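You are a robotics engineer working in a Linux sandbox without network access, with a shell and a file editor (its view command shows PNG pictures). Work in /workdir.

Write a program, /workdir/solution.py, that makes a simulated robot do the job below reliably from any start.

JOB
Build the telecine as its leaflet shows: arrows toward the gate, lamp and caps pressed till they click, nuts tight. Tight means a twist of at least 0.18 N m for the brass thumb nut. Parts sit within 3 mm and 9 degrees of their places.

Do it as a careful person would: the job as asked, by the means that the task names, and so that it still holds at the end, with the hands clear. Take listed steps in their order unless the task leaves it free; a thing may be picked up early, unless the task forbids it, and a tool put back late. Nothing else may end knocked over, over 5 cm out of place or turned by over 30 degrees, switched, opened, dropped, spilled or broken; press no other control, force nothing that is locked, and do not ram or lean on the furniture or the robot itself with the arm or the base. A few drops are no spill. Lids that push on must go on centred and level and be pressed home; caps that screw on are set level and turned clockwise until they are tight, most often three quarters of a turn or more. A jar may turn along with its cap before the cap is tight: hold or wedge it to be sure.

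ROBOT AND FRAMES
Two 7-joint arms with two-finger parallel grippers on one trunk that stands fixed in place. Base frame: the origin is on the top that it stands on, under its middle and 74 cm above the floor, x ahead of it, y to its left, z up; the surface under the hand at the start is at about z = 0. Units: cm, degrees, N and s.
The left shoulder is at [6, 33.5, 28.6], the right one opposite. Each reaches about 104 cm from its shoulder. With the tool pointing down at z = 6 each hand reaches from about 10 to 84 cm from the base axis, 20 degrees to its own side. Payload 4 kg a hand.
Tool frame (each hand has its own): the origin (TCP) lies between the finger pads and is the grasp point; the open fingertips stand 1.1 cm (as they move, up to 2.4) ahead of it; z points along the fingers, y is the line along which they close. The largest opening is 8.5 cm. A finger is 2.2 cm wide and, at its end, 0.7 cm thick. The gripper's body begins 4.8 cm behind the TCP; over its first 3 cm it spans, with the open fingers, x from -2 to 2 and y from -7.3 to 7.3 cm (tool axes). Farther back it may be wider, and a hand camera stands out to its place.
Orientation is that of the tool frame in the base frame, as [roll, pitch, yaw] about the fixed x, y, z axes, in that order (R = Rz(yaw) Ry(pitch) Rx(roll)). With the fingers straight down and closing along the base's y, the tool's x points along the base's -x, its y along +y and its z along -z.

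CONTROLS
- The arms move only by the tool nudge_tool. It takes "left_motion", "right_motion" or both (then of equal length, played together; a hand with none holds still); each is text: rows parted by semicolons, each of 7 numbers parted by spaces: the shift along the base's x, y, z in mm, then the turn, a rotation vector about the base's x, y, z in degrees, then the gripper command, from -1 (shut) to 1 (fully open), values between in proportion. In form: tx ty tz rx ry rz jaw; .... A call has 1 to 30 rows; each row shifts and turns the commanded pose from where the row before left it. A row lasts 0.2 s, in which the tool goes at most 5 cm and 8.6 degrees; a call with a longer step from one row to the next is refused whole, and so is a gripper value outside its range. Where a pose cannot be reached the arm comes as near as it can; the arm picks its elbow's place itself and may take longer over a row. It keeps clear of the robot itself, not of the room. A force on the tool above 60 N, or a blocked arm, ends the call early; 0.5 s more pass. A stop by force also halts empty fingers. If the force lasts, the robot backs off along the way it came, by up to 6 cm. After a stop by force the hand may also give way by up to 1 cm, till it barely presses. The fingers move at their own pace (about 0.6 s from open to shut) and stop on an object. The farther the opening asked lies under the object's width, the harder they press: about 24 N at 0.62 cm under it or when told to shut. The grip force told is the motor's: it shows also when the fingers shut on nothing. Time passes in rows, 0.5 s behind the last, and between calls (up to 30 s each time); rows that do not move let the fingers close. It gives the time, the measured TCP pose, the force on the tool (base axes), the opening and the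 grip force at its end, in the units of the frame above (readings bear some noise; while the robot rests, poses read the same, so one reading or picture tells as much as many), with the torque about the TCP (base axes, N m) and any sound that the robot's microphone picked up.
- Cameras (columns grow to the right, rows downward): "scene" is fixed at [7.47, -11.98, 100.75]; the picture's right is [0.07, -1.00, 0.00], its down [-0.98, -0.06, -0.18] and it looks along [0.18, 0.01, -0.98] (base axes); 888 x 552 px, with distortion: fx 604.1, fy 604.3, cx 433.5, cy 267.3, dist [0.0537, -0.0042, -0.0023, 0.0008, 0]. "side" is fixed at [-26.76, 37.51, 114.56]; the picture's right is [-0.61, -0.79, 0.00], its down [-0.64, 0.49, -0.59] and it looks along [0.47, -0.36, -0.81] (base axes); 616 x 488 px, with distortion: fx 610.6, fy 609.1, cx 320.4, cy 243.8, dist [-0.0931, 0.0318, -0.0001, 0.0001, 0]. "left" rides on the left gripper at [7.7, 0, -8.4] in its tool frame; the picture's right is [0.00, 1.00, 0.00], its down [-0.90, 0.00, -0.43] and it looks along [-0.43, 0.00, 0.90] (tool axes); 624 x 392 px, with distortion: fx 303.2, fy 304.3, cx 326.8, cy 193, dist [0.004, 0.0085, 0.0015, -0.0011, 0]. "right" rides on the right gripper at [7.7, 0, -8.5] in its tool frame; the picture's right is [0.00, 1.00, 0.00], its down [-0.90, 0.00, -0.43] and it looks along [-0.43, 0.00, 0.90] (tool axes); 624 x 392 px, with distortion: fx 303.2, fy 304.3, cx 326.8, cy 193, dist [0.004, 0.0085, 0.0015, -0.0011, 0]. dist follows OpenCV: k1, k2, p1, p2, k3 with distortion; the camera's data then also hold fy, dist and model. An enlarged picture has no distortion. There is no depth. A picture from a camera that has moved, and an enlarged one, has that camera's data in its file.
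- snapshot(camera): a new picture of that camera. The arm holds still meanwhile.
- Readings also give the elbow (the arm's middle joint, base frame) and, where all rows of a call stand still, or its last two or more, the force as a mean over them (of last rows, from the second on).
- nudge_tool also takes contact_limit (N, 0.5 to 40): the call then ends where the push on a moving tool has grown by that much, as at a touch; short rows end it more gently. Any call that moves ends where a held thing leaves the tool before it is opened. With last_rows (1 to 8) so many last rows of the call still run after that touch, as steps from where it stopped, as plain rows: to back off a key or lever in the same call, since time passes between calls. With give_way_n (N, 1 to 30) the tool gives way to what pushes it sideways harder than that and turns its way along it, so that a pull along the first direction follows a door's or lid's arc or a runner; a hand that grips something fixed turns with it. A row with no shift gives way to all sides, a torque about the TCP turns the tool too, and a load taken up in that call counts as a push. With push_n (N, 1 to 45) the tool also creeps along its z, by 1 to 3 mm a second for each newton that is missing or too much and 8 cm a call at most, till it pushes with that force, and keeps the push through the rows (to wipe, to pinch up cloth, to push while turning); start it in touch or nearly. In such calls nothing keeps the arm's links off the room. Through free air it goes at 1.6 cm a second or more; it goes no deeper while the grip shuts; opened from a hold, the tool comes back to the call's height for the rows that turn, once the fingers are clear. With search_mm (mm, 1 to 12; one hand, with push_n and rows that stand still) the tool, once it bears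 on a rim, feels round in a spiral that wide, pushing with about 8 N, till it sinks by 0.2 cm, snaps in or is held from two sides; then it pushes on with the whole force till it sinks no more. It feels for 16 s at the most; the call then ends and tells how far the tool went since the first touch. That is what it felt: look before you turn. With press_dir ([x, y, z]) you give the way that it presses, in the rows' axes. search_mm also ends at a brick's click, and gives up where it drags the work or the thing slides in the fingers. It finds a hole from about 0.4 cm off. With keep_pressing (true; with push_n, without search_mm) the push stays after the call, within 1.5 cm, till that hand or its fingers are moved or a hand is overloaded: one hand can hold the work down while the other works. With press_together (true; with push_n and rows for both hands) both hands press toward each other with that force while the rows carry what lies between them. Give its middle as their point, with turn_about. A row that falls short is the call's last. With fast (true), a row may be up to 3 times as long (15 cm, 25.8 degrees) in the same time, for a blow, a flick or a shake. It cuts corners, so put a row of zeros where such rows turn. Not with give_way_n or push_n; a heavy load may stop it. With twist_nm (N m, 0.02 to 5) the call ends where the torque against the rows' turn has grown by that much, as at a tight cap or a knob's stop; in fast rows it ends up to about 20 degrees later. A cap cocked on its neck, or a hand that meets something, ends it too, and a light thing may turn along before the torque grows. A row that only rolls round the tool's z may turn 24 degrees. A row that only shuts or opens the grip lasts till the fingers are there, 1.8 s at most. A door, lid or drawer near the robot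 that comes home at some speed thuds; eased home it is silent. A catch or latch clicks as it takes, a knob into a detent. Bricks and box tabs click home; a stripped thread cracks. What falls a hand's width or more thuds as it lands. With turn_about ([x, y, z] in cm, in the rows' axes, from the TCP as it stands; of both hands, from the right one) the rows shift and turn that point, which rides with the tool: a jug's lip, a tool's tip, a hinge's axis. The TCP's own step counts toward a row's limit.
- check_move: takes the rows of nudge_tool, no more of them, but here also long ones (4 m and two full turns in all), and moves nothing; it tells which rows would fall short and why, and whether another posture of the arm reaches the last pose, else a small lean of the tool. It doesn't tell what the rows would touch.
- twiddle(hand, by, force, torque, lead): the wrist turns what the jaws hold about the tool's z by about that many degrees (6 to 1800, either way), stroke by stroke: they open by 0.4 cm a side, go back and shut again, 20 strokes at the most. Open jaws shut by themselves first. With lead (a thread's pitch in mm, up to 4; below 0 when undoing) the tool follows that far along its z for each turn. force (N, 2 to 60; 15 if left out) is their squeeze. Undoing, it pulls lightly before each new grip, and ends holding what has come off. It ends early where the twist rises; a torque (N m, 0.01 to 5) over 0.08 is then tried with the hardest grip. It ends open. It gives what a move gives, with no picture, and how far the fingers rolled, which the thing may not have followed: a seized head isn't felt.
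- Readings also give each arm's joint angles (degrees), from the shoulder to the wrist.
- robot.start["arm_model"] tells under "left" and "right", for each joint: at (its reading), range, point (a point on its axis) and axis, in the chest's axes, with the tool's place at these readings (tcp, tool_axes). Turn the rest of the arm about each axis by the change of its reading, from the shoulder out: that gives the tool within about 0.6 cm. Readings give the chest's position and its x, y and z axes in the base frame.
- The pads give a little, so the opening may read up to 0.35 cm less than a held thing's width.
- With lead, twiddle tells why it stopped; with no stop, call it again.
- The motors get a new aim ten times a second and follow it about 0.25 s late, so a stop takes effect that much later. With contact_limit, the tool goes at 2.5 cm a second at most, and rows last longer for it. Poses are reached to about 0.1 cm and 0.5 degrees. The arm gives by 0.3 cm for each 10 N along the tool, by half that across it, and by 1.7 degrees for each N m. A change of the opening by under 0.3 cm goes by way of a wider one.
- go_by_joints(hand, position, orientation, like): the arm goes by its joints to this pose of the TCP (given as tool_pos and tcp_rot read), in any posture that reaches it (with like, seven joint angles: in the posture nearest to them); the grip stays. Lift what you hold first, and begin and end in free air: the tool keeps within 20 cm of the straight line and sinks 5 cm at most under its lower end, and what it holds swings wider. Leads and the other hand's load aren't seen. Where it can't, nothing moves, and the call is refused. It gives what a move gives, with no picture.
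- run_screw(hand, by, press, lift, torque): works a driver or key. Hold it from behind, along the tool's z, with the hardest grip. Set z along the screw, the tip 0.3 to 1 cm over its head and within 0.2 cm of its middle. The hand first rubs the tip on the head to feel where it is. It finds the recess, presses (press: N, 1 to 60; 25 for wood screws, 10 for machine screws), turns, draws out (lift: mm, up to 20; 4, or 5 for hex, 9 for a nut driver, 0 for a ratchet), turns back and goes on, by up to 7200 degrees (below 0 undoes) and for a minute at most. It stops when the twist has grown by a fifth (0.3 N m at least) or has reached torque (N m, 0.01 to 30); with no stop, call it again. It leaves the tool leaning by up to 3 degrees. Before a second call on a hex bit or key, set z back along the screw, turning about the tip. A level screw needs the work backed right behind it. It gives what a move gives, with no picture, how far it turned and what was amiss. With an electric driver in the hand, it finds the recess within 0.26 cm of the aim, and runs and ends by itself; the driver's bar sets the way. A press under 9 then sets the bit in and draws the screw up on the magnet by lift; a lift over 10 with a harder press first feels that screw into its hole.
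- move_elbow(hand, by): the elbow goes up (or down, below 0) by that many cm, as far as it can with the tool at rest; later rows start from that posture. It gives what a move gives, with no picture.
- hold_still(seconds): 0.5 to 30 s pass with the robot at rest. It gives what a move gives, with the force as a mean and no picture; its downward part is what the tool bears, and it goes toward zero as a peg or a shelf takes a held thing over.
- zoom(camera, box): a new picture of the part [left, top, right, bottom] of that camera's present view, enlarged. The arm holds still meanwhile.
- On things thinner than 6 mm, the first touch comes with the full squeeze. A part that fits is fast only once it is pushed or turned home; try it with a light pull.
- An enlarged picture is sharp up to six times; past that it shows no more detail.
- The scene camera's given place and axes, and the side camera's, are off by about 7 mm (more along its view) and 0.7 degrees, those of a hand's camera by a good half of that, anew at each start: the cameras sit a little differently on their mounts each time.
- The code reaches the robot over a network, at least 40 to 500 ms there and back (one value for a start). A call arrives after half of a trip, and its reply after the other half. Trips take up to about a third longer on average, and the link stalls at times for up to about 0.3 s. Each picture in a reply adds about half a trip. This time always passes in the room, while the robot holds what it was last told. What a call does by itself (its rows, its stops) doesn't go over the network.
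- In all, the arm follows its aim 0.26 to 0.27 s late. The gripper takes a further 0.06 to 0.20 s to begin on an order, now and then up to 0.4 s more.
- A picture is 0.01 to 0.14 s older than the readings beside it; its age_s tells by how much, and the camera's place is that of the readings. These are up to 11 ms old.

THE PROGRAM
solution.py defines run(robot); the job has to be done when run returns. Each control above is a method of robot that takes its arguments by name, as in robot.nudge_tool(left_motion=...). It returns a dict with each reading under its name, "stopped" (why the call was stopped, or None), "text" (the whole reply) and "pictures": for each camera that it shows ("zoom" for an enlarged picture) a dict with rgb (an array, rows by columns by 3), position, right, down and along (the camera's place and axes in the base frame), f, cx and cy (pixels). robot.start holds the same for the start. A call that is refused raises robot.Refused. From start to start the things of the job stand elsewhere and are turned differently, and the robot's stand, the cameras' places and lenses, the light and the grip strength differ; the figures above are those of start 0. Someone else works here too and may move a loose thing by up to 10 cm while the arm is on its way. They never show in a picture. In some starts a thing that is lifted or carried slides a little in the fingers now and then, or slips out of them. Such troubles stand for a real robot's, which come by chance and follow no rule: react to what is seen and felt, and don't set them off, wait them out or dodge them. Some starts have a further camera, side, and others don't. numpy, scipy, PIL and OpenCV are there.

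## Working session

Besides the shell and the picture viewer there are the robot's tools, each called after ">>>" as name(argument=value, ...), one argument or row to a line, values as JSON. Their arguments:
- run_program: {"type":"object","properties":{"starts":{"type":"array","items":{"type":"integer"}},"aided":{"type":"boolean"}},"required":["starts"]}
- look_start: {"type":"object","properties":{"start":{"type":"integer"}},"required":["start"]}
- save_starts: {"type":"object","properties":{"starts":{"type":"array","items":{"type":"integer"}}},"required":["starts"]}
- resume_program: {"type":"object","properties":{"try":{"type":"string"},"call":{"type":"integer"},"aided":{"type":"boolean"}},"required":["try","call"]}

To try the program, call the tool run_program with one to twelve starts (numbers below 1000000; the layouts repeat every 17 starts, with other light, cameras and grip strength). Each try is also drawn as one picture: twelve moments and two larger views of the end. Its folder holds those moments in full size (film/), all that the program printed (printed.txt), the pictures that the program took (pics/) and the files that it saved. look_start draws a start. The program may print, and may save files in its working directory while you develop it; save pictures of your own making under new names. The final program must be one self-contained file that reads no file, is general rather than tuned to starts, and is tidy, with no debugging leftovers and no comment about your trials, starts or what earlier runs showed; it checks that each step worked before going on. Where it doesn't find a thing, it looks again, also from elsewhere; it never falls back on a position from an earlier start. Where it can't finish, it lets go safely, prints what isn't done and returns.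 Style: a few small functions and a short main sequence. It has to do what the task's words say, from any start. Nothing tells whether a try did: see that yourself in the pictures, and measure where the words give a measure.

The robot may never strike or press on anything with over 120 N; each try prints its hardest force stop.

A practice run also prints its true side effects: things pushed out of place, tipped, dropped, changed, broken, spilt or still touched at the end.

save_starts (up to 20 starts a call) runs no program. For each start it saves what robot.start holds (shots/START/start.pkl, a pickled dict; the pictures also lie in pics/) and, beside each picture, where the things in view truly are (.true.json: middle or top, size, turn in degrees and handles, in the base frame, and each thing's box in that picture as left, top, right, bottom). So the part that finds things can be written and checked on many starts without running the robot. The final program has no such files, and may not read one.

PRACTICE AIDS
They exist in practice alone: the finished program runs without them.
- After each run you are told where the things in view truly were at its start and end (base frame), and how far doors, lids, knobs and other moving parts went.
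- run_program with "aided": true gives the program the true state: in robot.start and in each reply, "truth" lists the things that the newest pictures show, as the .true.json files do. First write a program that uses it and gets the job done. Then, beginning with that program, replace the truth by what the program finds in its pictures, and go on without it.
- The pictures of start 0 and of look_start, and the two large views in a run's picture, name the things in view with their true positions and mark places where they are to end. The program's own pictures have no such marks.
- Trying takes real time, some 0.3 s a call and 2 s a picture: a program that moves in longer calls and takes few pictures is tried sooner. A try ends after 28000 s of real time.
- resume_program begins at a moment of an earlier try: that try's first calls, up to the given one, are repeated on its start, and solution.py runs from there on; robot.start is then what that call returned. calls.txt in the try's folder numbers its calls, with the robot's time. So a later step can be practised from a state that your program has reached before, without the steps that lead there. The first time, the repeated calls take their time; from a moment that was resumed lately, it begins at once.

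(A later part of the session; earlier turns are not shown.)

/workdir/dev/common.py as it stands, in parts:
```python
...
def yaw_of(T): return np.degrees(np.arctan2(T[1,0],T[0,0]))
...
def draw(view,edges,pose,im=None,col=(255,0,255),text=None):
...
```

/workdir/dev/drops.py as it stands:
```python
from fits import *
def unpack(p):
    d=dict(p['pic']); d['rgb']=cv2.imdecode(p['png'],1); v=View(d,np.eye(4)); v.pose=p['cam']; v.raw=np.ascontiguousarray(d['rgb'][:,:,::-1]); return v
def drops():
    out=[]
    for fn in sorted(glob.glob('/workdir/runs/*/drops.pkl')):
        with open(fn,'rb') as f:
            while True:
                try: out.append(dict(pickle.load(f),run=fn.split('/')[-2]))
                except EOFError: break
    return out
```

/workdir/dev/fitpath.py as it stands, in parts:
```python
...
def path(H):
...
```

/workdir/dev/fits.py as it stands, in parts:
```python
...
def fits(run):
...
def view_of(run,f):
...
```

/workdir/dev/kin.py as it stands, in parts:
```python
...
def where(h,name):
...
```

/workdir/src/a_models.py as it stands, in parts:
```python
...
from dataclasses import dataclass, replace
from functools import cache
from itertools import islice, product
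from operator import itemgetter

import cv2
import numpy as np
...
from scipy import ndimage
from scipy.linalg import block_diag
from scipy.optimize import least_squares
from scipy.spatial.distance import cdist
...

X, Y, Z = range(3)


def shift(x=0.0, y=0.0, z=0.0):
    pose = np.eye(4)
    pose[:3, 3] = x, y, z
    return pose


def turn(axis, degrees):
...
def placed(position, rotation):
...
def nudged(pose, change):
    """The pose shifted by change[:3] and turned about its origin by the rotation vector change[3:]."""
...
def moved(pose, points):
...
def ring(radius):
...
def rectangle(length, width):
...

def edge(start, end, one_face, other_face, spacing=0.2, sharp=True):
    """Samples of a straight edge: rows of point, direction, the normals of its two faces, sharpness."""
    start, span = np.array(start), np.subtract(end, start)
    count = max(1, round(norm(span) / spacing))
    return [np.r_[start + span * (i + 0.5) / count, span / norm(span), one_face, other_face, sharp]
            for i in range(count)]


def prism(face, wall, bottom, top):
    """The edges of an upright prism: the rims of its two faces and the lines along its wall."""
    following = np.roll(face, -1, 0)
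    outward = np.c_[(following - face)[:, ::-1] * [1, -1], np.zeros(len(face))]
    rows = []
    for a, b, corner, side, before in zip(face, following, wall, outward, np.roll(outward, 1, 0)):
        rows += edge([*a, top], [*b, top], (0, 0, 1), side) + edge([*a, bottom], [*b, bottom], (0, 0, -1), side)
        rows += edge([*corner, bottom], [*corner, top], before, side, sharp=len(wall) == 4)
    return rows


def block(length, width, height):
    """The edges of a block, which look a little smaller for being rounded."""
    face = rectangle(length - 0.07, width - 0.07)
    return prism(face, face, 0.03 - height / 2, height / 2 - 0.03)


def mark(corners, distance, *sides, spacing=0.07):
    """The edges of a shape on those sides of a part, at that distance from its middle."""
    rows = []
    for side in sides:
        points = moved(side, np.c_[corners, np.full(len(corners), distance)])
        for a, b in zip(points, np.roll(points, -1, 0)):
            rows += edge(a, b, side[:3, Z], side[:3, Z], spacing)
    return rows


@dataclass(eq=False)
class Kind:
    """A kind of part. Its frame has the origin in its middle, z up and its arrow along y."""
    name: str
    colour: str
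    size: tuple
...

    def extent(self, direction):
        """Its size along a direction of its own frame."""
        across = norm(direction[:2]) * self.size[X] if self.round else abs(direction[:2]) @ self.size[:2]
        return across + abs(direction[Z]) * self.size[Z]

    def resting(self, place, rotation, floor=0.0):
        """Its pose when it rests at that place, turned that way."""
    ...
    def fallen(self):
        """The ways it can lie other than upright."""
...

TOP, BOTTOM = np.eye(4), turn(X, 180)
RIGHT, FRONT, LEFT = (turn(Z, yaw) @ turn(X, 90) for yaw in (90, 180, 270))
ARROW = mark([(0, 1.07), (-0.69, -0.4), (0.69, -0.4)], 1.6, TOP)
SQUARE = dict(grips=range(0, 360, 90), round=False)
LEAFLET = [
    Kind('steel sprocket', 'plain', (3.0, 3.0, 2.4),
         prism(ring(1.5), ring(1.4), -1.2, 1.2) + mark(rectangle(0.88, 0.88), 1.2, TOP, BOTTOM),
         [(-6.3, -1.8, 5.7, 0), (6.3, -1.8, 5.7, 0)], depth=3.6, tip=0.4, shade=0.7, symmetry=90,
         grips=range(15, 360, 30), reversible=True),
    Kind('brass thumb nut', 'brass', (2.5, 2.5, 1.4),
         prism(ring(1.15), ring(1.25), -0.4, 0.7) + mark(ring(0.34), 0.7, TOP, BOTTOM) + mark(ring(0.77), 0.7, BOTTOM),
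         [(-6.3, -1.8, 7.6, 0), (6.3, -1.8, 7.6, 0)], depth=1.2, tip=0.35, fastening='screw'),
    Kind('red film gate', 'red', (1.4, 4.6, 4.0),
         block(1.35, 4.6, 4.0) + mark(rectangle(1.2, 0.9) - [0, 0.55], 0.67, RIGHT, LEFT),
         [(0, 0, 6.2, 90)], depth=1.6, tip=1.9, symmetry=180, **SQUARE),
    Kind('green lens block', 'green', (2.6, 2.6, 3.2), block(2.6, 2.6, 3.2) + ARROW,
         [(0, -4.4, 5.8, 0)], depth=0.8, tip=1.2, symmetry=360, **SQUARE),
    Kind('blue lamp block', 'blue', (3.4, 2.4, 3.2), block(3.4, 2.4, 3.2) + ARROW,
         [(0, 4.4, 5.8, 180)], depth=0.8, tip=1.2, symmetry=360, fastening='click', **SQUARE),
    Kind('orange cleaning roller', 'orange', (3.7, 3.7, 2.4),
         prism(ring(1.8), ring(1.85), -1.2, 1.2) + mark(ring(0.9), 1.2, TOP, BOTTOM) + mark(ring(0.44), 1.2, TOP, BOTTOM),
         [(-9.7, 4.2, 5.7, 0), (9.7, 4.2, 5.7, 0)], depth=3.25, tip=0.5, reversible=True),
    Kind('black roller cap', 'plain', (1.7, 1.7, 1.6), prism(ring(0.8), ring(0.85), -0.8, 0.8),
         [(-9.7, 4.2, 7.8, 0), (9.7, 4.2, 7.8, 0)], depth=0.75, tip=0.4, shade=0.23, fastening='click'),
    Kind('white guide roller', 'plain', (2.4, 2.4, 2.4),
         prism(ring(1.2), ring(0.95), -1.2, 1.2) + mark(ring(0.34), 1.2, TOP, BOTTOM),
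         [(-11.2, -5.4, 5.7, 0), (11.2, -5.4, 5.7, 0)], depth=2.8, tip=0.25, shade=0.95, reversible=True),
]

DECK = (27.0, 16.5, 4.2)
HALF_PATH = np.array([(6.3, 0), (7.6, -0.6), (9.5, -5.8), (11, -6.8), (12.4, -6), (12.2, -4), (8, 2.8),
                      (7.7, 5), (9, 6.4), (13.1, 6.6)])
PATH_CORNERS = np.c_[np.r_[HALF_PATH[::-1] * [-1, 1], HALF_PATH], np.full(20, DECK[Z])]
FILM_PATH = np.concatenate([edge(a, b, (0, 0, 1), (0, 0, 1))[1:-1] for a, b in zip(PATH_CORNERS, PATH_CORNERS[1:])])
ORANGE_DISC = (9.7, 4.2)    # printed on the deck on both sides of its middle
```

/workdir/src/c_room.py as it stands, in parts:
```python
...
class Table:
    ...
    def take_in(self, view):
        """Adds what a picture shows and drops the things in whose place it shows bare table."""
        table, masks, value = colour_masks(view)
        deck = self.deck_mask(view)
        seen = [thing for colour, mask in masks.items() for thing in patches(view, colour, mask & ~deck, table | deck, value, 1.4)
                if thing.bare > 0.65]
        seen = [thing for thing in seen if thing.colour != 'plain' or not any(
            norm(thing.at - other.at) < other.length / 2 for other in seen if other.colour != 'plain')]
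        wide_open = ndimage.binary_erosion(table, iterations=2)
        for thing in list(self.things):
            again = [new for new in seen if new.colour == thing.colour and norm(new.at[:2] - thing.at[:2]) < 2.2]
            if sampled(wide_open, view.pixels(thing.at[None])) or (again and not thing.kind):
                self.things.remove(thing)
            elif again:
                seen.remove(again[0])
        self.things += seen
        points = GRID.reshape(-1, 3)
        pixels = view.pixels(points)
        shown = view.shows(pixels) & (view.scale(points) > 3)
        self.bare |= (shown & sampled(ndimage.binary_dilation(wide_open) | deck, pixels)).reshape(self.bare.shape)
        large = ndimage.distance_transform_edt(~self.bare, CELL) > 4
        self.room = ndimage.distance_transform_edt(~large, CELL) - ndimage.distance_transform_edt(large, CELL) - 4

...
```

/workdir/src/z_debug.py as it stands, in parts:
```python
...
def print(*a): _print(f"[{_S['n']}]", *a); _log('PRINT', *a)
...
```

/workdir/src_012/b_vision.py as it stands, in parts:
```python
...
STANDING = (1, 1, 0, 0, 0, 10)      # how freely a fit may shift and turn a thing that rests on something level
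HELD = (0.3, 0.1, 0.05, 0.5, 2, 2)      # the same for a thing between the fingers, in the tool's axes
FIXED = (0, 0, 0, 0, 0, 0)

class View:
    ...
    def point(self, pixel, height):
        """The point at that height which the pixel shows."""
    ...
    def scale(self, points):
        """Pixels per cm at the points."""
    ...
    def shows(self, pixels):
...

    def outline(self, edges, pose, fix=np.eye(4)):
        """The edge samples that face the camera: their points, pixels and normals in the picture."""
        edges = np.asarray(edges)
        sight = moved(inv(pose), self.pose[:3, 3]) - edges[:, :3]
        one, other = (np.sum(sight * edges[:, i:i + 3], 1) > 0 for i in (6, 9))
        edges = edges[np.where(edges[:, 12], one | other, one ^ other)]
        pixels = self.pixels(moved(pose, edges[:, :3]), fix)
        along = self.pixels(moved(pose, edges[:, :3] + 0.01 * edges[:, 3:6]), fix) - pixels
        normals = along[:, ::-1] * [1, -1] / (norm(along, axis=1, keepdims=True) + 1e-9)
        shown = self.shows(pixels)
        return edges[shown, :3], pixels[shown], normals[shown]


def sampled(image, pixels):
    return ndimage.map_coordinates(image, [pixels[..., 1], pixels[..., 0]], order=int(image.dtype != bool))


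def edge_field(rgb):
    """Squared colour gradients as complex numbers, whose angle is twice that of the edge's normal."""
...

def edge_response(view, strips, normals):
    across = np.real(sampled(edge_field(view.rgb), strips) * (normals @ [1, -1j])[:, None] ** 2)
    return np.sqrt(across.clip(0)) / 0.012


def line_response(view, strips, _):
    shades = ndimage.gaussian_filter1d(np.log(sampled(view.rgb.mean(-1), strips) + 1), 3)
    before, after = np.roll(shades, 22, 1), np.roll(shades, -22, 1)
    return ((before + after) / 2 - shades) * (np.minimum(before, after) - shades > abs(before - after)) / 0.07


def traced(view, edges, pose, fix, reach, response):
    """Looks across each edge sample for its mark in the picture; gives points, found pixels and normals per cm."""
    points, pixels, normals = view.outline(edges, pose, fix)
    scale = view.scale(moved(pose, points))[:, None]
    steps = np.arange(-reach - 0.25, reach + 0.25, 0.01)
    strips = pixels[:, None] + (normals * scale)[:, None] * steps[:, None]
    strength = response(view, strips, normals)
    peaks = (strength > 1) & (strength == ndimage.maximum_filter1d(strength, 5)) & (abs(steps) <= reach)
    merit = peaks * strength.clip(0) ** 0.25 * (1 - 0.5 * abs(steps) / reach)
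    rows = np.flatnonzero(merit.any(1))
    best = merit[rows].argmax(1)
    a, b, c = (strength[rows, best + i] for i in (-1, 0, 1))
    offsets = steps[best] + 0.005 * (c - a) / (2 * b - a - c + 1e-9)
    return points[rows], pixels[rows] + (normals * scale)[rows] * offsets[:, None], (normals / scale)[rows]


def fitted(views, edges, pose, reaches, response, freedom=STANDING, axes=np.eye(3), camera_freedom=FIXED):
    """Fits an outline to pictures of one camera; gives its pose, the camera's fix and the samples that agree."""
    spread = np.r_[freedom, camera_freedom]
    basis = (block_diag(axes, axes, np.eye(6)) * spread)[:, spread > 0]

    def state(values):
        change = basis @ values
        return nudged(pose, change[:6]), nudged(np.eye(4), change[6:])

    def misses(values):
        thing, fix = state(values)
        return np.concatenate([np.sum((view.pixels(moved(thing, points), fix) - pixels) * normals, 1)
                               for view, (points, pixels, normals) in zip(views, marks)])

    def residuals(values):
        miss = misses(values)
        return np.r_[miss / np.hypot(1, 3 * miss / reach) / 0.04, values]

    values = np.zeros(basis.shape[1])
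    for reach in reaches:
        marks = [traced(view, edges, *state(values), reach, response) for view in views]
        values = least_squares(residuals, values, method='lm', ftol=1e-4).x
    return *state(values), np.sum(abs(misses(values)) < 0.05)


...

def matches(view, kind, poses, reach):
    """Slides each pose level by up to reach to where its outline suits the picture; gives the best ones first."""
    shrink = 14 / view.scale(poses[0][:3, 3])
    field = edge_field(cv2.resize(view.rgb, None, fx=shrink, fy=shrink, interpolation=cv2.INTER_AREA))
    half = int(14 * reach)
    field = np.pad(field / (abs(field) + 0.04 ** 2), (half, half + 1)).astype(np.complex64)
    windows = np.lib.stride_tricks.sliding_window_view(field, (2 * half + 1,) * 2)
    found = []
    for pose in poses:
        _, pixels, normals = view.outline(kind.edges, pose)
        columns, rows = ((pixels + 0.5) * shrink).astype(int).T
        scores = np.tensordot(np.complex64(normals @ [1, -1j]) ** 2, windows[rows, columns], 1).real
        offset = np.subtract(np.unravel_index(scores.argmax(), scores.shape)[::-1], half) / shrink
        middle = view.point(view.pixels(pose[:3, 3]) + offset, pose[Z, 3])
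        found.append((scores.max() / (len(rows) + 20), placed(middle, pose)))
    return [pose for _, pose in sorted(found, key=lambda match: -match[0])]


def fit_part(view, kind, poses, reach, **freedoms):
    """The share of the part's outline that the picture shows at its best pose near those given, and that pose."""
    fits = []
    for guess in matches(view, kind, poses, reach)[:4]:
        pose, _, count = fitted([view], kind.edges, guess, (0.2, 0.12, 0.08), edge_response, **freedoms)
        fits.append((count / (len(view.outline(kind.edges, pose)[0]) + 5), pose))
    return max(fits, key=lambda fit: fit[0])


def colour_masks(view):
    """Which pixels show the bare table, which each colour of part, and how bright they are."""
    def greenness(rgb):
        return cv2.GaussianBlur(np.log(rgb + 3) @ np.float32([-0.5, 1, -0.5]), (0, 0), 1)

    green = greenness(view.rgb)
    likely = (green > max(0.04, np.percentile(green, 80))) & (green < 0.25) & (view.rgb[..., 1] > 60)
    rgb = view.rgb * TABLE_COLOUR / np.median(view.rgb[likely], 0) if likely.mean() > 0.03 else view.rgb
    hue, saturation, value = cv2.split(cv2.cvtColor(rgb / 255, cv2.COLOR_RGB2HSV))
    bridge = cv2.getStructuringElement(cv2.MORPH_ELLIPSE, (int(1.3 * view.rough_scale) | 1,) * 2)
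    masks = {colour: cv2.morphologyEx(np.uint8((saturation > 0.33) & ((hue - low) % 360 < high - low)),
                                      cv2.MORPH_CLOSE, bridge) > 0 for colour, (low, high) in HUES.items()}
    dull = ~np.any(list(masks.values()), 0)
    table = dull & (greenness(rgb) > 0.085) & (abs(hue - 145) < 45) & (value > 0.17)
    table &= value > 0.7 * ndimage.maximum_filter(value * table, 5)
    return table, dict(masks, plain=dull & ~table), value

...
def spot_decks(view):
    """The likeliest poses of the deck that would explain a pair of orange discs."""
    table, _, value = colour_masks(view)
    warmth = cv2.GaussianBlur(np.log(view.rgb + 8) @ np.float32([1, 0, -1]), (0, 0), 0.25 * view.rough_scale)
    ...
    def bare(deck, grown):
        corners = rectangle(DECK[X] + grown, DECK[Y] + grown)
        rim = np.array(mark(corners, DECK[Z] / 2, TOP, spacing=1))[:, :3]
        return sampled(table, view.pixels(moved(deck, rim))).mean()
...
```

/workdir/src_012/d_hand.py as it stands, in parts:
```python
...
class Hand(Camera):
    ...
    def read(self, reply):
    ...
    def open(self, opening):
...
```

View /workdir/view/a.png

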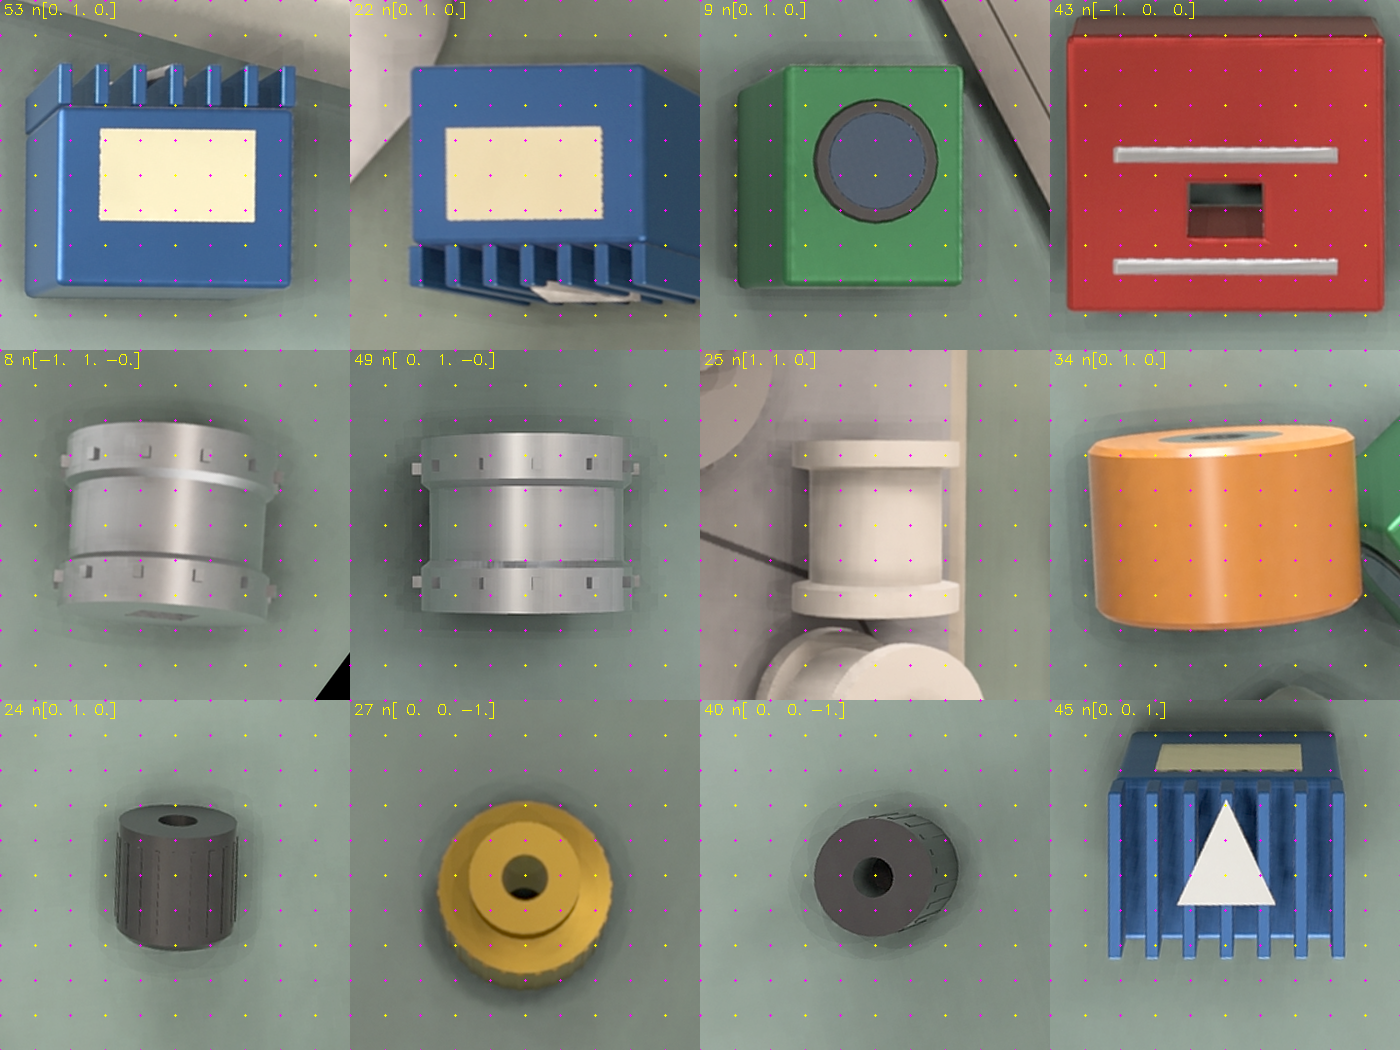

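```bash
cd /workdir && python3 - <<'E'
s=open('src/a_models.py').read()
a=s.index('def edge(start'); b=s.index('@dataclass(eq=False)\nclass Kind')
s=s[:a]+'''def edge(start, end, one_face, other_face, spacing=0.2, sharp=True):
    """Samples of a straight edge: rows of point, step to the next, the normals of its two faces, sharpness."""
    count = max(1, round(norm(end - start) / spacing))
    step = (end - start) / count
    return [np.r_[start + step * (i + 0.5), step, one_face, other_face, sharp] for i in range(count)]


def body(*levels):
    """The edges of an upright body, given as cross-sections with their heights from the bottom up."""
    rims = [np.c_[corners, np.full(len(corners), z)] for corners, z in levels]
    outward = np.cross(np.roll(rims[0], -1, 0) - rims[0], UP)
    rows = []
    for rim, facing in zip(rims, [-1] + [0] * (len(rims) - 2) + [1]):
        for a, b, side in zip(rim, np.roll(rim, -1, 0), outward):
            rows += edge(a, b, facing * UP if facing else side, side)
    for low, high in zip(rims[::2], rims[1::2]):
        for a, b, side, before in zip(low, high, outward, np.roll(outward, 1, 0)):
            rows += edge(a, b, before, side, sharp=len(low) == 4)
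    return rows


def turned(*profile):
    """The edges of a round body, given as the radii and heights at both ends of each stretch of its wall."""
    return body(*((ring(radius), z) for radius, z in profile))


def block(length, width, bottom, top):
    """The edges of a block, which look a little smaller for being rounded."""
    face = rectangle(length - 0.07, width - 0.07)
    return body((face, bottom + 0.03), (face, top - 0.03))


def mark(shapes, distance, *sides, spacing=0.1):
    """The edges of shapes on those sides of a part, at that distance from its middle."""
    rows = []
    for corners, side in product(shapes, sides):
        points = moved(side, np.c_[corners, np.full(len(corners), distance)])
        for a, b in zip(points, np.roll(points, -1, 0)):
            rows += edge(a, b, side[:3, Z], side[:3, Z], spacing)
    return rows


'''+s[b:]
a=s.index('TOP, BOTTOM = np.eye'); b=s.index('DECK = (27.0')
s=s[:a]+'''TOP, BOTTOM = np.eye(4), turn(X, 180)
RIGHT, FRONT, LEFT = (turn(Z, yaw) @ turn(X, 90) for yaw in (90, 180, 270))
ARROW = mark([[(0, 1.07), (-0.69, -0.4), (0.69, -0.4)]], 1.6, TOP)
FINS = mark([rectangle(3.33, 2.35), rectangle(2.32, 2.35), rectangle(1.96, 2.35)], 1.6, TOP, spacing=0.2)
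RAILS = [rectangle(3.2, 0.2) + (0, 0.29), rectangle(1.1, 0.8) - (0, 0.5), rectangle(3.2, 0.2) - (0, 1.3)]
SQUARE = dict(grips=range(0, 360, 90), round=False)
LEAFLET = [
    Kind('steel sprocket', 'plain', (3.0, 3.0, 2.4),
         turned((1.5, -1.2), (1.5, -0.52), (1.5, 0.52), (1.5, 1.2)) + mark([rectangle(0.88, 0.88)], 1.2, TOP, BOTTOM),
         [(-6.3, -1.8, 5.7, 0), (6.3, -1.8, 5.7, 0)], depth=3.6, tip=0.4, shade=0.7, symmetry=90,
         grips=range(15, 360, 30), reversible=True),
    Kind('brass thumb nut', 'brass', (2.5, 2.5, 1.4),
         turned((1.24, -0.3), (1.19, 0.67)) + mark([ring(0.34)], 0.7, TOP, BOTTOM) + mark([ring(0.8)], 0.7, BOTTOM),
         [(-6.3, -1.8, 7.6, 0), (6.3, -1.8, 7.6, 0)], depth=1.2, tip=0.35, fastening='screw'),
    Kind('red film gate', 'red', (1.4, 4.6, 4.0), block(1.35, 4.6, -2, 2) + mark(RAILS, 0.67, RIGHT, LEFT, spacing=0.2),
         [(0, 0, 6.2, 90)], depth=1.6, tip=1.9, symmetry=180, **SQUARE),
    Kind('green lens block', 'green', (2.6, 2.6, 3.2),
         block(2.6, 2.6, -1.6, 1.6) + ARROW + mark([ring(0.88) + (0, 0.2)], 1.3, FRONT),
         [(0, -4.4, 5.8, 0)], depth=0.8, tip=1.2, symmetry=360, **SQUARE),
    Kind('blue lamp block', 'blue', (3.4, 2.4, 3.2),
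         block(3.4, 2.4, -1.6, 1) + ARROW + FINS + mark([rectangle(2.22, 1.32)], 1.2, FRONT),
         [(0, 4.4, 5.8, 180)], depth=0.8, tip=1.2, symmetry=360, fastening='click', **SQUARE),
    Kind('orange cleaning roller', 'orange', (3.8, 3.8, 2.4),
         turned((1.85, -1.15), (1.85, 1.15)) + mark([ring(0.9), ring(0.44)], 1.2, TOP, BOTTOM),
         [(-9.7, 4.2, 5.7, 0), (9.7, 4.2, 5.7, 0)], depth=3.25, tip=0.5, reversible=True),
    Kind('black roller cap', 'plain', (1.7, 1.7, 1.6), turned((0.85, -0.8), (0.82, 0.74)) + mark([ring(0.29)], 0.8, BOTTOM),
         [(-9.7, 4.2, 7.8, 0), (9.7, 4.2, 7.8, 0)], depth=0.75, tip=0.4, shade=0.23, fastening='click'),
    Kind('white guide roller', 'plain', (2.4, 2.4, 2.4),
         turned((1.2, -1.2), (1.2, -0.8), (1.2, 0.8), (1.2, 1.2)) + mark([ring(0.34)], 1.2, TOP, BOTTOM),
         [(-11.2, -5.4, 5.7, 0), (11.2, -5.4, 5.7, 0)], depth=2.8, tip=0.25, shade=0.95, reversible=True),
]

'''+s[b:]
s=s.replace("X, Y, Z = range(3)\n","X, Y, Z = range(3)\nUP = np.eye(3)[Z]\n").replace("edge(a, b, (0, 0, 1), (0, 0, 1))","edge(a, b, UP, UP)")
open('src/a_models.py','w').write(s)
s=open('src/b_vision.py').read()
s=s.replace("mark(corners, DECK[Z] / 2","mark([corners], DECK[Z] / 2")
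open('src/b_vision.py','w').write(s)
E
cd dev && python3 - <<'E'
from drops import *
import collections
# edge strength on the true outline vs background
D=drops()
for i in (0,1,3,8,9,10,12,13,18,24,27,28,35,40,41):
    d=D[i]; k=KIND[d['kind']]; v=unpack(d['close'][0][1]); t=d['truth']; c=np.array(t['centre'])
    rests=[r for r in [TOP]+k.fallen() if abs(np.degrees(np.arccos(r[2,2]))-t['tilt'])<10]
    s,p=max((fit_part(v,k,[k.resting(c,turn(Z,y)@r,4.2*(c[2]>4)) for y in np.arange(0,360,7.5)],.4) for r in rests),key=lambda x:x[0])
    def st(p):
        pts,px,n=v.outline(k.edges,p); sc=v.scale(p[:3,3])
        return edge_response(v,px[:,None]+n[:,None]*sc*np.linspace(-.05,.05,5)[:,None],n).max(1)
    print(i,k.name[:7],round(s,2),np.percentile(st(p),[10,25,50,75]).round(1),'off',np.percentile(np.r_[st(shift(.3,.2)@p),st(shift(-.5,.4)@p)],[25,50,75,90]).round(1),'bg',np.percentile(np.sqrt(abs(edge_field(v.rgb)))/.012,[25,50]).round(2))
E
```

```text
0 steel s 0.86 [ 3.8  9.3 26.4 37. ] off [ 0.2  1.5  4.4 16. ] bg [0.17 0.28]
1 brass t 0.88 [ 7.1 14.9 26.  36.3] off [ 0.2  1.2  3.  12.8] bg [0.13 0.21]
3 green l 0.95 [ 7.8  9.6 14.5 21.8] off [0.1 0.7 3.4 8.5] bg [0.15 0.25]
8 steel s 0.68 [0.7 2.  5.  8.9] off [ 0.1  1.2  5.  16.5] bg [0.17 0.26]
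9 green l 0.98 [ 7.2  9.6 14.9 21.2] off [ 0.3  1.4  4.3 13.5] bg [0.23 0.41]
10 blue la 0.95 [ 6.4  8.6 11.9 23.5] off [ 0.3  1.1  6.2 12.4] bg [0.18 0.33]
12 black r 0.89 [ 9.8 14.6 20.4 29.3] off [ 0.9  2.4  6.9 16.6] bg [0.24 0.45]
13 white g 0.93 [ 4.5  7.6 10.8 14.8] off [ 0.8  3.1  6.1 10.2] bg [0.31 0.67]
18 black r 0.85 [ 7.1  9.5 15.4 18.9] off [0.4 1.7 3.6 7.1] bg [0.15 0.22]
24 black r 1.46 [ 0.3  3.   6.9 15.1] off [0.  0.7 2.8 4.2] bg [0.21 0.38]
27 brass t 0.95 [ 7.8 12.8 17.3 24.5] off [ 0.6  2.3  5.  11.2] bg [0.19 0.29]
28 green l 0.93 [3.7 5.1 7.5 9.7] off [0.2 0.5 2.7 3.5] bg [0.25 0.4 ]
35 black r 0.92 [ 7.8  9.9 14.5 19.3] off [1.1 2.3 4.  8.9] bg [0.15 0.23]
40 black r 0.95 [ 7.1  9.7 13.4 21.2] off [0.3 1.1 4.3 9.3] bg [0.16 0.26]
41 steel s 0.62 [ 0.8  2.4  6.1 15.3] off [ 0.   1.3  6.6 17.2] bg [0.24 0.46]
```

```bash
cd /workdir && cat > dev/ed.py <<'E'
def sub(f,a,b,n=1):
    f='/workdir/src/'+next(x for x in __import__('os').listdir('/workdir/src') if x.startswith(f)); s=open(f).read(); assert s.count(a)==n,(f,a,s.count(a)); open(f,'w').write(s.replace(a,b))
def cut(f,a,b,new):
    f='/workdir/src/'+next(x for x in __import__('os').listdir('/workdir/src') if x.startswith(f)); s=open(f).read(); i=s.index(a); j=s.index(b,i+1) if b else len(s); open(f,'w').write(s[:i]+new+s[j:])
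E
cd dev && python3 - <<'E'
from ed import *
sub('a','from functools import cache\n','from functools import cache, cached_property\n')
sub('a','from operator import itemgetter\n','from operator import itemgetter\nfrom typing import NamedTuple\n')
cut('b','    def outline(self','def sampled','''    def outline(self, edges, pose, fix=np.eye(4)):
        """The edge samples that face the camera: their points, and their pixels, normals and lengths in the picture."""
        edges = np.asarray(edges)
        sight = moved(inv(pose), self.pose[:3, 3]) - edges[:, :3]
        one, other = (np.sum(sight * edges[:, i:i + 3], 1) > 0 for i in (6, 9))
        edges = edges[np.where(edges[:, 12], one | other, one ^ other)]
        pixels = self.pixels(moved(pose, edges[:, :3]), fix)
        along = self.pixels(moved(pose, edges[:, :3] + edges[:, 3:6]), fix) - pixels
        lengths, shown = norm(along, axis=1) + 1e-9, self.shows(pixels)
        return edges[shown, :3], pixels[shown], (along[:, ::-1] * [1, -1] / lengths[:, None])[shown], lengths[shown]

    @cached_property
    def field(self):
        return edge_field(self.rgb)


''')
cut('b','def edge_response','def line_response','''def edge_response(view, strips, normals):
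    """How strongly the colour changes along each strip, and not beside it; an edge gives more than one."""
    field = sampled(view.field, strips) * (normals @ [1, -1j])[:, None] ** 2
    return np.sqrt((field.real - 0.6 * abs(field)).clip(0)) / 0.02


''')
sub('b','points, pixels, normals = view.outline(edges, pose, fix)','points, pixels, normals, _ = view.outline(edges, pose, fix)')
sub('b','freedom=STANDING, axes=np.eye(3), camera_freedom=FIXED','freedom=STANDING, camera_freedom=FIXED')
sub('b','basis = (block_diag(axes, axes, np.eye(6)) * spread)[:, spread > 0]','basis = np.diag(spread)[:, spread > 0]')
sub('a','from scipy.linalg import block_diag\n','')
sub('b',"HELD = (0.3, 0.1, 0.05, 0.5, 2, 2)      # the same for a thing between the fingers, in the tool's axes\n","LEANING = (1, 1, 0.3, 10, 10, 10)\nSLIDING = (0.003, 0.003, 0.5, 0, 0, 0)\n")
cut('b','def matches','def colour_masks','''def matches(view, kind, poses, reach):
    """Slides each pose level by up to reach to where its outline suits the picture; gives the best ones first."""
    shrink = 14 / view.scale(poses[0][:3, 3])
    field = edge_field(cv2.resize(view.rgb, None, fx=shrink, fy=shrink, interpolation=cv2.INTER_AREA))
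    half = int(14 * reach)
    field = np.pad(field / (abs(field) + 0.05 ** 2), (half, half + 1)).astype(np.complex64)
    windows = np.lib.stride_tricks.sliding_window_view(field, (2 * half + 1,) * 2)
    found = []
    for pose in poses:
        _, pixels, normals, lengths = view.outline(kind.edges, pose)
        columns, rows = ((pixels + 0.5) * shrink).astype(int).T
        scores = np.tensordot(np.complex64(lengths * (normals @ [1, -1j]) ** 2), windows[rows, columns], 1).real
        offset = np.subtract(np.unravel_index(scores.argmax(), scores.shape)[::-1], half) / shrink
        middle = view.point(view.pixels(pose[:3, 3]) + offset, pose[Z, 3])
        found.append((scores.max() - 0.3 * lengths.sum(), placed(middle, pose)))
    return [pose for _, pose in sorted(found, key=lambda match: -match[0])]


class Fit(NamedTuple):
    merit: float    # the length of outline that the picture shows, less the length that it lacks
    share: float    # the share of the outline that it shows
    pose: np.ndarray
    kind: Kind


def judged(view, kind, pose):
    _, pixels, normals, lengths = view.outline(kind.edges, pose)
    scale = view.scale(pose[:3, 3])
    strips = pixels[:, None] + normals[:, None] * scale * np.linspace(-0.05, 0.05, 5)[:, None]
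    strength = edge_response(view, strips, normals).max(1)
    return Fit(lengths @ np.log(strength.clip(0.4, 3) / 1.3) / scale,
               lengths @ (strength > 1) / (lengths.sum() + 0.5 * scale), pose, kind)


def best_of(options):
    return max(options, key=itemgetter(0))


def fit_part(view, kind, poses, reach, freedom=STANDING):
    """The best fit of a part near those poses."""
    return best_of(judged(view, kind, fitted([view], kind.edges, guess, (0.2, 0.12, 0.08), edge_response, freedom)[0])
                   for guess in matches(view, kind, poses, reach)[:4])


''')
sub('a',"    def extent(self, direction):","    def __post_init__(self):\n        self.edges = np.array(self.edges)\n\n    def extent(self, direction):")
sub('b',"        edges = np.asarray(edges)\n","")
E
cat > t_id.py <<'E'
from drops import *
from multiprocessing import Pool
def cases():
    rng=np.random.default_rng(0)
    for i,d in enumerate(drops()):
        for j,c in enumerate(d['close']): yield f'{i}.{j}',('d',c[1]),d['kind'],d['truth'],np.array(d['truth']['centre'])+rng.normal(0,.4,3)
    for dd in sorted(glob.glob('/workdir/runs/013_*')):
        r=os.path.basename(dd); seen=set()
        for f in fits(r):
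            if f['who']=='identify' and f['n'] not in seen:
                seen.add(f['n']); at=f['poses'][0][:3,3]
                t=min((t for t in f['truth'] if 'centre' in t),key=lambda t:norm(t['centre']-at),default=dict(name='none',centre=at,tilt=0))
                yield f"{r[9:]}/{f['n']}",(r,f),t['name'],t,at
def one(c):
    name,src,kn,t,at=c; v=unpack(src[1]) if src[0]=='d' else view_of(*src); k0=KIND.get(kn,K('white')); t0=time.time()
    fl=4.2*(t['centre'][2]>4); F=[]
    for k in LEAFLET:
        if k.colour==k0.colour:
            for r in [TOP]+k.fallen():
                F.append(fit_part(v,k,[k.resting(at,turn(Z,y)@r,fl) for y in np.arange(0,k.symmetry if abs(r[2,2])>.9 else 360,10)],1.5))
    def right(f):
        tl=np.degrees(np.arccos(np.clip(f.pose[2,2],-1,1))); 
        return f.kind.name==kn and norm(f.pose[:3,3]-t['centre'])<.45 and (abs(tl-t['tilt'])<25 or f.kind.reversible and abs(180-tl-t['tilt'])<25)
    R=[f for f in F if right(f)]; W=[f for f in F if not right(f)]
    r=best_of(R) if R else None; w=best_of(W)
    return name,kn,t.get('tilt'),(r.merit,r.share) if r else (-9,0),(w.merit,w.share,w.kind.name[:5],round(w.pose[2,2])),time.time()-t0
if __name__=='__main__':
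    res=Pool(2).map(one,list(cases()))
    for n,k,tl,r,w,dt in res:
        if r[0]-w[0]<1.5 or r[1]<.68: print(n,k[:9],tl,'right %.1f %.2f'%r,'wrong %.1f %.2f %s %d'%w)
    for k in LEAFLET:
        A=np.array([(*r,*w[:2],dt) for n,kn,tl,r,w,dt in res if kn==k.name]); print(k.name[:9],len(A),np.median(A,0))
E
OMP_NUM_THREADS=1 OPENBLAS_NUM_THREADS=1 python3 t_id.py
```

```text
2.0 red film  45 right -9.0 0.00 wrong 7.9 0.69 red f -1
2.1 red film  45 right -9.0 0.00 wrong 9.3 0.71 red f 0
4.1 blue lamp 90 right 5.1 0.67 wrong 12.7 0.75 blue  0
6.0 black rol 180 right 0.7 0.60 wrong -0.4 0.54 black 1
12.1 black rol 0 right 6.3 0.90 wrong 5.0 0.79 black -1
26.0 steel spr 21 right -9.0 0.00 wrong -1.9 0.47 black 0
26.1 steel spr 21 right -9.0 0.00 wrong 1.5 0.63 steel 1
38.1 red film  180 right -9.0 0.00 wrong -0.8 0.58 red f 1
38.2 red film  180 right 2.8 0.66 wrong 2.8 0.66 red f 1
41.0 steel spr 90 right -9.0 0.00 wrong -1.5 0.53 black 0
42.0 brass thu 20 right -9.0 0.00 wrong 0.6 0.61 brass 1
42.1 brass thu 20 right -9.0 0.00 wrong 4.9 0.74 brass 1
51.0 red film  90 right -9.0 0.00 wrong 2.8 0.62 red f -1
51.1 red film  90 right -9.0 0.00 wrong 17.0 0.83 red f -1
52.1 green len 0 right 15.6 0.97 wrong 16.9 0.96 green -1
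12/333 blue lamp 0 right 14.7 0.75 wrong 17.9 0.83 blue  0
14/250 red film  0 right 12.1 0.96 wrong 12.1 0.96 red f -1
14/321 blue lamp 0 right 17.6 0.75 wrong 19.5 0.83 blue  0
15/270 red film  0 right 29.4 0.98 wrong 29.9 0.98 red f -1
3/107 steel spr 91 right -9.0 0.00 wrong -1.3 0.48 black 0
3/137 white tra 0 right -9.0 0.00 wrong -2.5 0.44 black 0
3/223 white tra 0 right -9.0 0.00 wrong -2.4 0.44 black 0
3/264 white tra 0 right -9.0 0.00 wrong -2.2 0.48 black 0
3/305 white tra 0 right -9.0 0.00 wrong -2.7 0.44 black 0
3/340 white tra 0 right -9.0 0.00 wrong -3.9 0.31 black 0
3/381 white tra 0 right -9.0 0.00 wrong -2.7 0.44 black 0
3/418 white tra 0 right -9.0 0.00 wrong -2.6 0.44 black 0
4/297 green len 0 right 18.7 0.97 wrong 17.6 0.97 green -1
7/313 trackball 0 right -9.0 0.00 wrong -3.0 0.43 black 1
steel spr 47 [13.06  0.85 -1.32  0.5   0.61]
brass thu 39 [10.59  0.96  4.77  0.71  0.25]
red film  26 [29.43  0.98 10.67  0.73  0.61]
green len 23 [17.13  0.97 11.76  0.94  0.77]
blue lamp 33 [23.9   0.89 10.51  0.8   0.88]
orange cl 36 [21.42  0.98 -3.99  0.48  0.21]
black rol 44 [6.19 0.91 4.07 0.76 0.62]
white gui 35 [11.99  0.89 -1.01  0.51  0.66]
```

```bash
cd /workdir/dev && python3 - <<'E'
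from ed import *
cut('a','def edge(start','def body','''def edge(start, end, one_face, other_face, spacing=0.2, sharp=True):
    """Samples of a straight edge: rows of point, direction, the normals of its two faces, sharpness."""
    span = end - start
    count = max(1, round(norm(span) / spacing))
    return [np.r_[start + span * (i + 0.5) / count, span / norm(span), one_face, other_face, sharp]
            for i in range(count)]


''')
sub('a','*sides, spacing=0.1)','*sides, spacing=0.07)')
sub('b','edges[:, :3] + edges[:, 3:6]','edges[:, :3] + 0.2 * edges[:, 3:6]')
E
python3 - <<'E'
s=open('t_id.py').read()
s=s.replace("        return f.kind.name==kn and","        dy=(yaw_of(f.pose)-t.get('yaw',0)-{'red':90,'blue':180}.get(f.kind.colour,0)+f.kind.symmetry/2)%f.kind.symmetry-f.kind.symmetry/2\n        return (t['tilt']>5 or abs(dy)<8) and f.kind.name==kn and")
s=s.replace("    def right(f):","""    if best_of(F).share<.8:
        b=best_of(F); L=best_of(fit_part(v,k0,[nudged(f.pose,np.r_[0,0,.4,20*np.cos(a),20*np.sin(a),0]) for a in np.arange(8)*np.pi/4],1,LEANING) for f in F if f.kind is k0)
        if L.merit>b.merit+4: F.append(L)
    def right(f):""")
s=s.replace("    return name,kn,","""    if r is None or r.merit-w.merit<2.5 or r.share<.68:
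        cv2.imwrite(f'/tmp/id_{name.replace("/","_")}.png',sq(draw(v,w.kind.edges,w.pose,v.raw.copy()) if r is None or w.merit>r.merit else draw(v,r.kind.edges,r.pose,v.raw.copy(),(0,255,0)),300))
    return name,kn,""").replace("r[0]-w[0]<1.5","r[0]-w[0]<2.5").replace("<.45 and","<.6 and")
open('t_id.py','w').write(s)
E
rm -f /tmp/id_*; export OMP_NUM_THREADS=1 OPENBLAS_NUM_THREADS=1; python3 t_id.py
```

```text
2.0 red film  45 right -9.0 0.00 wrong 8.1 0.69 red f -1
4.0 blue lamp 90 right 13.7 0.95 wrong 12.7 0.86 blue  -1
6.0 black rol 180 right 3.5 0.69 wrong 1.6 0.65 black 0
8.0 steel spr 90 right 3.7 0.72 wrong 1.3 0.66 black 0
25.0 white gui 90 right 7.4 0.92 wrong 5.3 0.71 black 0
38.1 red film  180 right -9.0 0.00 wrong 1.7 0.67 red f -1
38.2 red film  180 right 2.8 0.66 wrong 13.8 0.77 red f -1
41.1 steel spr 90 right -0.0 0.63 wrong 1.7 0.64 black 0
42.0 brass thu 20 right -9.0 0.00 wrong 8.8 0.87 brass 1
42.1 brass thu 20 right -9.0 0.00 wrong 9.0 0.81 brass 1
51.0 red film  90 right -9.0 0.00 wrong 12.4 0.76 red f -1
51.1 red film  90 right -9.0 0.00 wrong 17.2 0.83 red f -1
52.1 green len 0 right 23.3 0.98 wrong 21.9 0.96 green -1
12/333 blue lamp 0 right 22.2 0.78 wrong 23.2 0.86 blue  0
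14/250 red film  0 right 12.0 0.96 wrong 12.0 0.96 red f -1
14/321 blue lamp 0 right 25.4 0.78 wrong 25.7 0.82 blue  0
15/270 red film  0 right 29.5 0.98 wrong 30.1 0.98 red f -1
2/271 blue lamp 0 right 26.5 0.78 wrong 31.3 0.89 blue  0
3/107 steel spr 91 right -9.0 0.00 wrong 1.6 0.61 black 0
3/137 white tra 0 right -9.0 0.00 wrong -0.2 0.57 black 0
3/223 white tra 0 right -9.0 0.00 wrong -0.3 0.57 steel 0
3/264 white tra 0 right -9.0 0.00 wrong 0.2 0.59 black 0
3/305 white tra 0 right -9.0 0.00 wrong -0.2 0.57 black 0
3/340 white tra 0 right -9.0 0.00 wrong -2.7 0.50 steel 0
3/381 white tra 0 right -9.0 0.00 wrong -0.5 0.57 black 0
3/418 white tra 0 right -9.0 0.00 wrong -0.2 0.58 black 0
7/313 trackball 0 right -9.0 0.00 wrong -0.9 0.56 black 0
steel spr 47 [16.48  0.88  1.07  0.62  0.79]
brass thu 39 [14.39  0.97  0.53  0.62  0.31]
red film  26 [30.38  0.98 12.24  0.76  0.75]
green len 23 [24.83  0.97 12.25  0.93  1.04]
blue lamp 33 [36.24  0.91 10.4   0.78  1.3 ]
orange cl 36 [35.55  0.99  0.88  0.59  0.28]
black rol 44 [8.25 0.92 3.14 0.7  0.81]
white gui 35 [15.87  0.91  1.37  0.61  0.79]
```

```bash
cd /tmp && python3 /workdir/dev/mont.py /workdir/view/a.png 5 1 id_4.0.png id_8.0.png id_41.1.png id_42.0.png id_52.1.png id_12_333.png id_2_271.png id_14_250.png id_15_270.png id_3_107.png
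```

```text
(no output)
```

View /workdir/view/a.png

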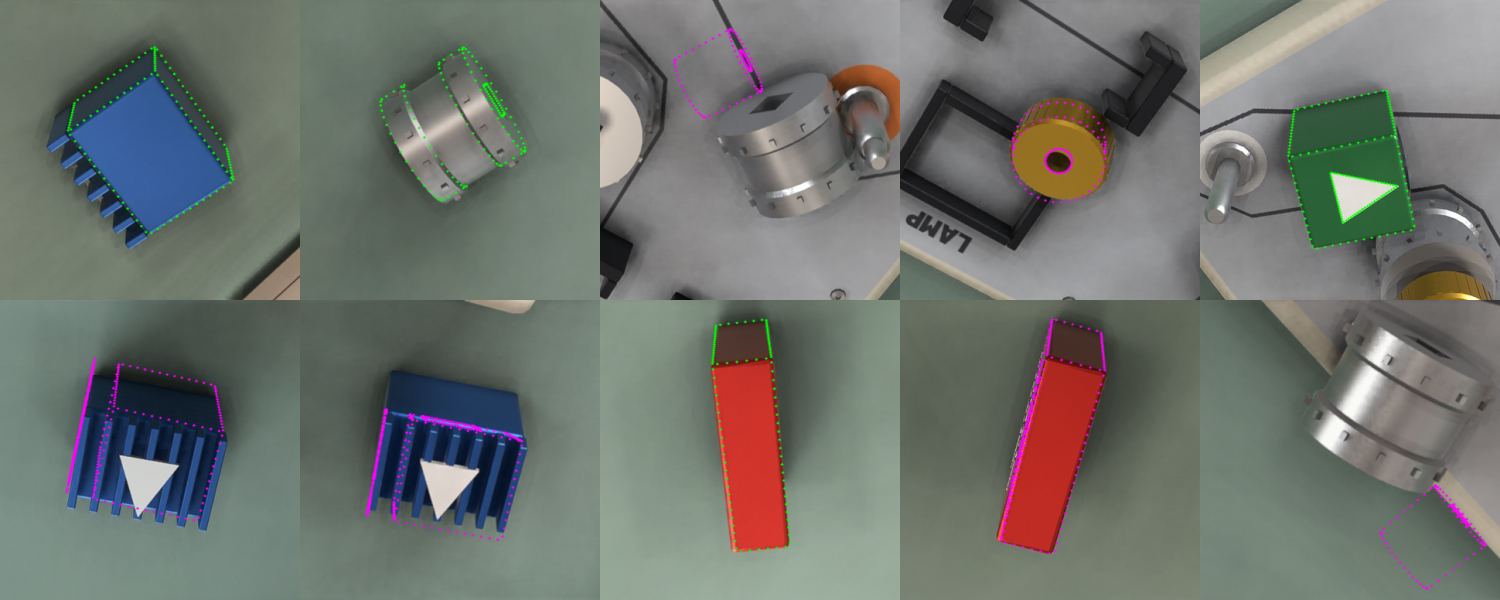

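```bash
cd /workdir/dev && python3 - <<'E'
from ed import *
cut('b','    def outline(self','    @cached_property','''    def outline(self, edges, pose, fix=np.eye(4)):
        """The edge samples that face the camera: their points, and their pixels, normals and weights in the picture."""
        sight = unit(moved(inv(pose), self.pose[:3, 3]) - edges[:, :3])
        one, other = (np.sum(sight * edges[:, i:i + 3], 1) for i in (6, 9))
        facing = np.where(edges[:, 12], np.maximum(one, other) / 0.35, one * other < 0).clip(0, 1)
        pixels = self.pixels(moved(pose, edges[:, :3]), fix)
        shown = (facing > 0.2) & self.shows(pixels)
        edges, pixels = edges[shown], pixels[shown]
        along = self.pixels(moved(pose, edges[:, :3] + 0.2 * edges[:, 3:6]), fix) - pixels
        return edges[:, :3], pixels, unit(along)[:, ::-1] * [1, -1], norm(along, axis=1) * facing[shown]

    @cached_property
    def colours(self):
        return colour_masks(self)

''')
sub('a','def shift(x=0.0','''def unit(vectors):
    return vectors / (norm(vectors, axis=-1, keepdims=True) + 1e-9)


def shift(x=0.0''')
sub('a','span / norm(span)','unit(span)')
sub('a','outward = np.cross(np.roll(rims[0], -1, 0) - rims[0], UP)','outward = unit(np.cross(np.roll(rims[0], -1, 0) - rims[0], UP))')
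sub('a','(1.5, -0.52), (1.5, 0.52)','(1.5, -0.57), (1.5, 0.57)')
cut('b','def judged','def best_of','''def judged(view, kind, pose):
    """How well the outline and the colour of a part at that pose suit the picture."""
    points, pixels, normals, weights = view.outline(kind.edges, pose)
    scale, inside = view.scale(pose[:3, 3]), view.pixels(moved(pose, 0.8 * kind.edges[:, :3]))
    _, masks, value = view.colours
    if np.mean(sampled(masks[kind.colour], inside) & (sampled(value, inside) < 2.2 * kind.shade)) < 0.4:
        return Fit(-np.inf, 0, pose, kind)
    strips = pixels[:, None] + normals[:, None] * scale * np.linspace(-0.05, 0.05, 5)[:, None]
    strength = edge_response(view, strips, normals).max(1)
    return Fit(weights @ np.log(strength.clip(0.4, 3) / 1.3) / scale,
               weights @ (strength > 1) / (weights.sum() + 0.5 * scale), pose, kind)


''')
sub('b','points, pixels, normals, weights = view.outline(kind.edges, pose)','_, pixels, normals, weights = view.outline(kind.edges, pose)')
sub('b','_, pixels, normals, lengths = view','_, pixels, normals, weights = view')
sub('b','np.complex64(lengths *','np.complex64(weights *'); sub('b','0.3 * lengths.sum()','0.3 * weights.sum()')
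sub('b','table, _, value = colour_masks(view)','table, _, value = view.colours')
sub('c','table, masks, value = colour_masks(view)','table, masks, value = view.colours')
E
rm -f /tmp/id_*; export OMP_NUM_THREADS=1 OPENBLAS_NUM_THREADS=1; python3 t_id.py
```

```text
2.0 red film  45 right -9.0 0.00 wrong 0.3 0.57 red f 1
4.0 blue lamp 90 right 11.4 0.94 wrong 9.9 0.88 blue  -1
5.0 orange cl 90 right -inf 0.00 wrong -inf 0.00 orang 1
38.1 red film  180 right -9.0 0.00 wrong -4.6 0.41 red f 0
38.2 red film  180 right -9.0 0.00 wrong 2.5 0.66 red f -1
41.0 steel spr 90 right -7.2 0.44 wrong -1.9 0.58 black 0
42.1 brass thu 20 right -9.0 0.00 wrong 9.1 0.85 brass 1
46.0 orange cl 0 right -inf 0.00 wrong -inf 0.00 orang 0
46.1 orange cl 0 right -inf 0.00 wrong -inf 0.00 orang 0
51.0 red film  90 right -9.0 0.00 wrong -2.2 0.50 red f 0
51.1 red film  90 right -9.0 0.00 wrong 15.1 0.80 red f 0
54.0 orange cl 180 right -inf 0.00 wrong -inf 0.00 orang 0
10/333 orange cl 0 right -inf 0.00 wrong -inf 0.00 orang 0
14/250 red film  0 right 11.3 0.96 wrong 11.3 0.96 red f -1
15/270 red film  0 right 11.4 0.96 wrong 11.4 0.96 red f -1
15/386 orange cl 0 right -inf 0.00 wrong -inf 0.00 orang 0
2/211 red film  0 right 17.6 0.97 wrong 16.0 0.94 red f -1
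3/107 steel spr 91 right -9.0 0.00 wrong -11.0 0.33 white 1
3/137 white tra 0 right -9.0 0.00 wrong -7.2 0.38 steel 0
3/223 white tra 0 right -9.0 0.00 wrong -6.7 0.30 steel 0
3/264 white tra 0 right -9.0 0.00 wrong -6.6 0.34 white 0
3/305 white tra 0 right -9.0 0.00 wrong -7.1 0.37 steel 0
3/340 white tra 0 right -9.0 0.00 wrong -6.7 0.31 steel 0
3/381 white tra 0 right -9.0 0.00 wrong -7.5 0.32 steel 0
3/418 white tra 0 right -9.0 0.00 wrong -7.6 0.32 steel 0
5/238 red film  0 right 17.5 0.97 wrong 15.9 0.94 red f -1
7/313 trackball 0 right -9.0 0.00 wrong -inf 0.00 steel 1
steel spr 47 [15.13  0.9  -6.6   0.37  0.7 ]
brass thu 39 [13.35  0.96 -2.26  0.56  0.34]
red film  26 [24.33  0.98  9.87  0.74  0.62]
green len 23 [22.7   0.97 10.82  0.93  0.78]
blue lamp 33 [25.71  0.92  8.43  0.77  0.98]
orange cl 36 [ 33.11   0.99 -11.77   0.37   0.36]
black rol 44 [7.08 0.91 1.43 0.67 0.69]
white gui 35 [12.68  0.91 -6.34  0.33  0.77]
```

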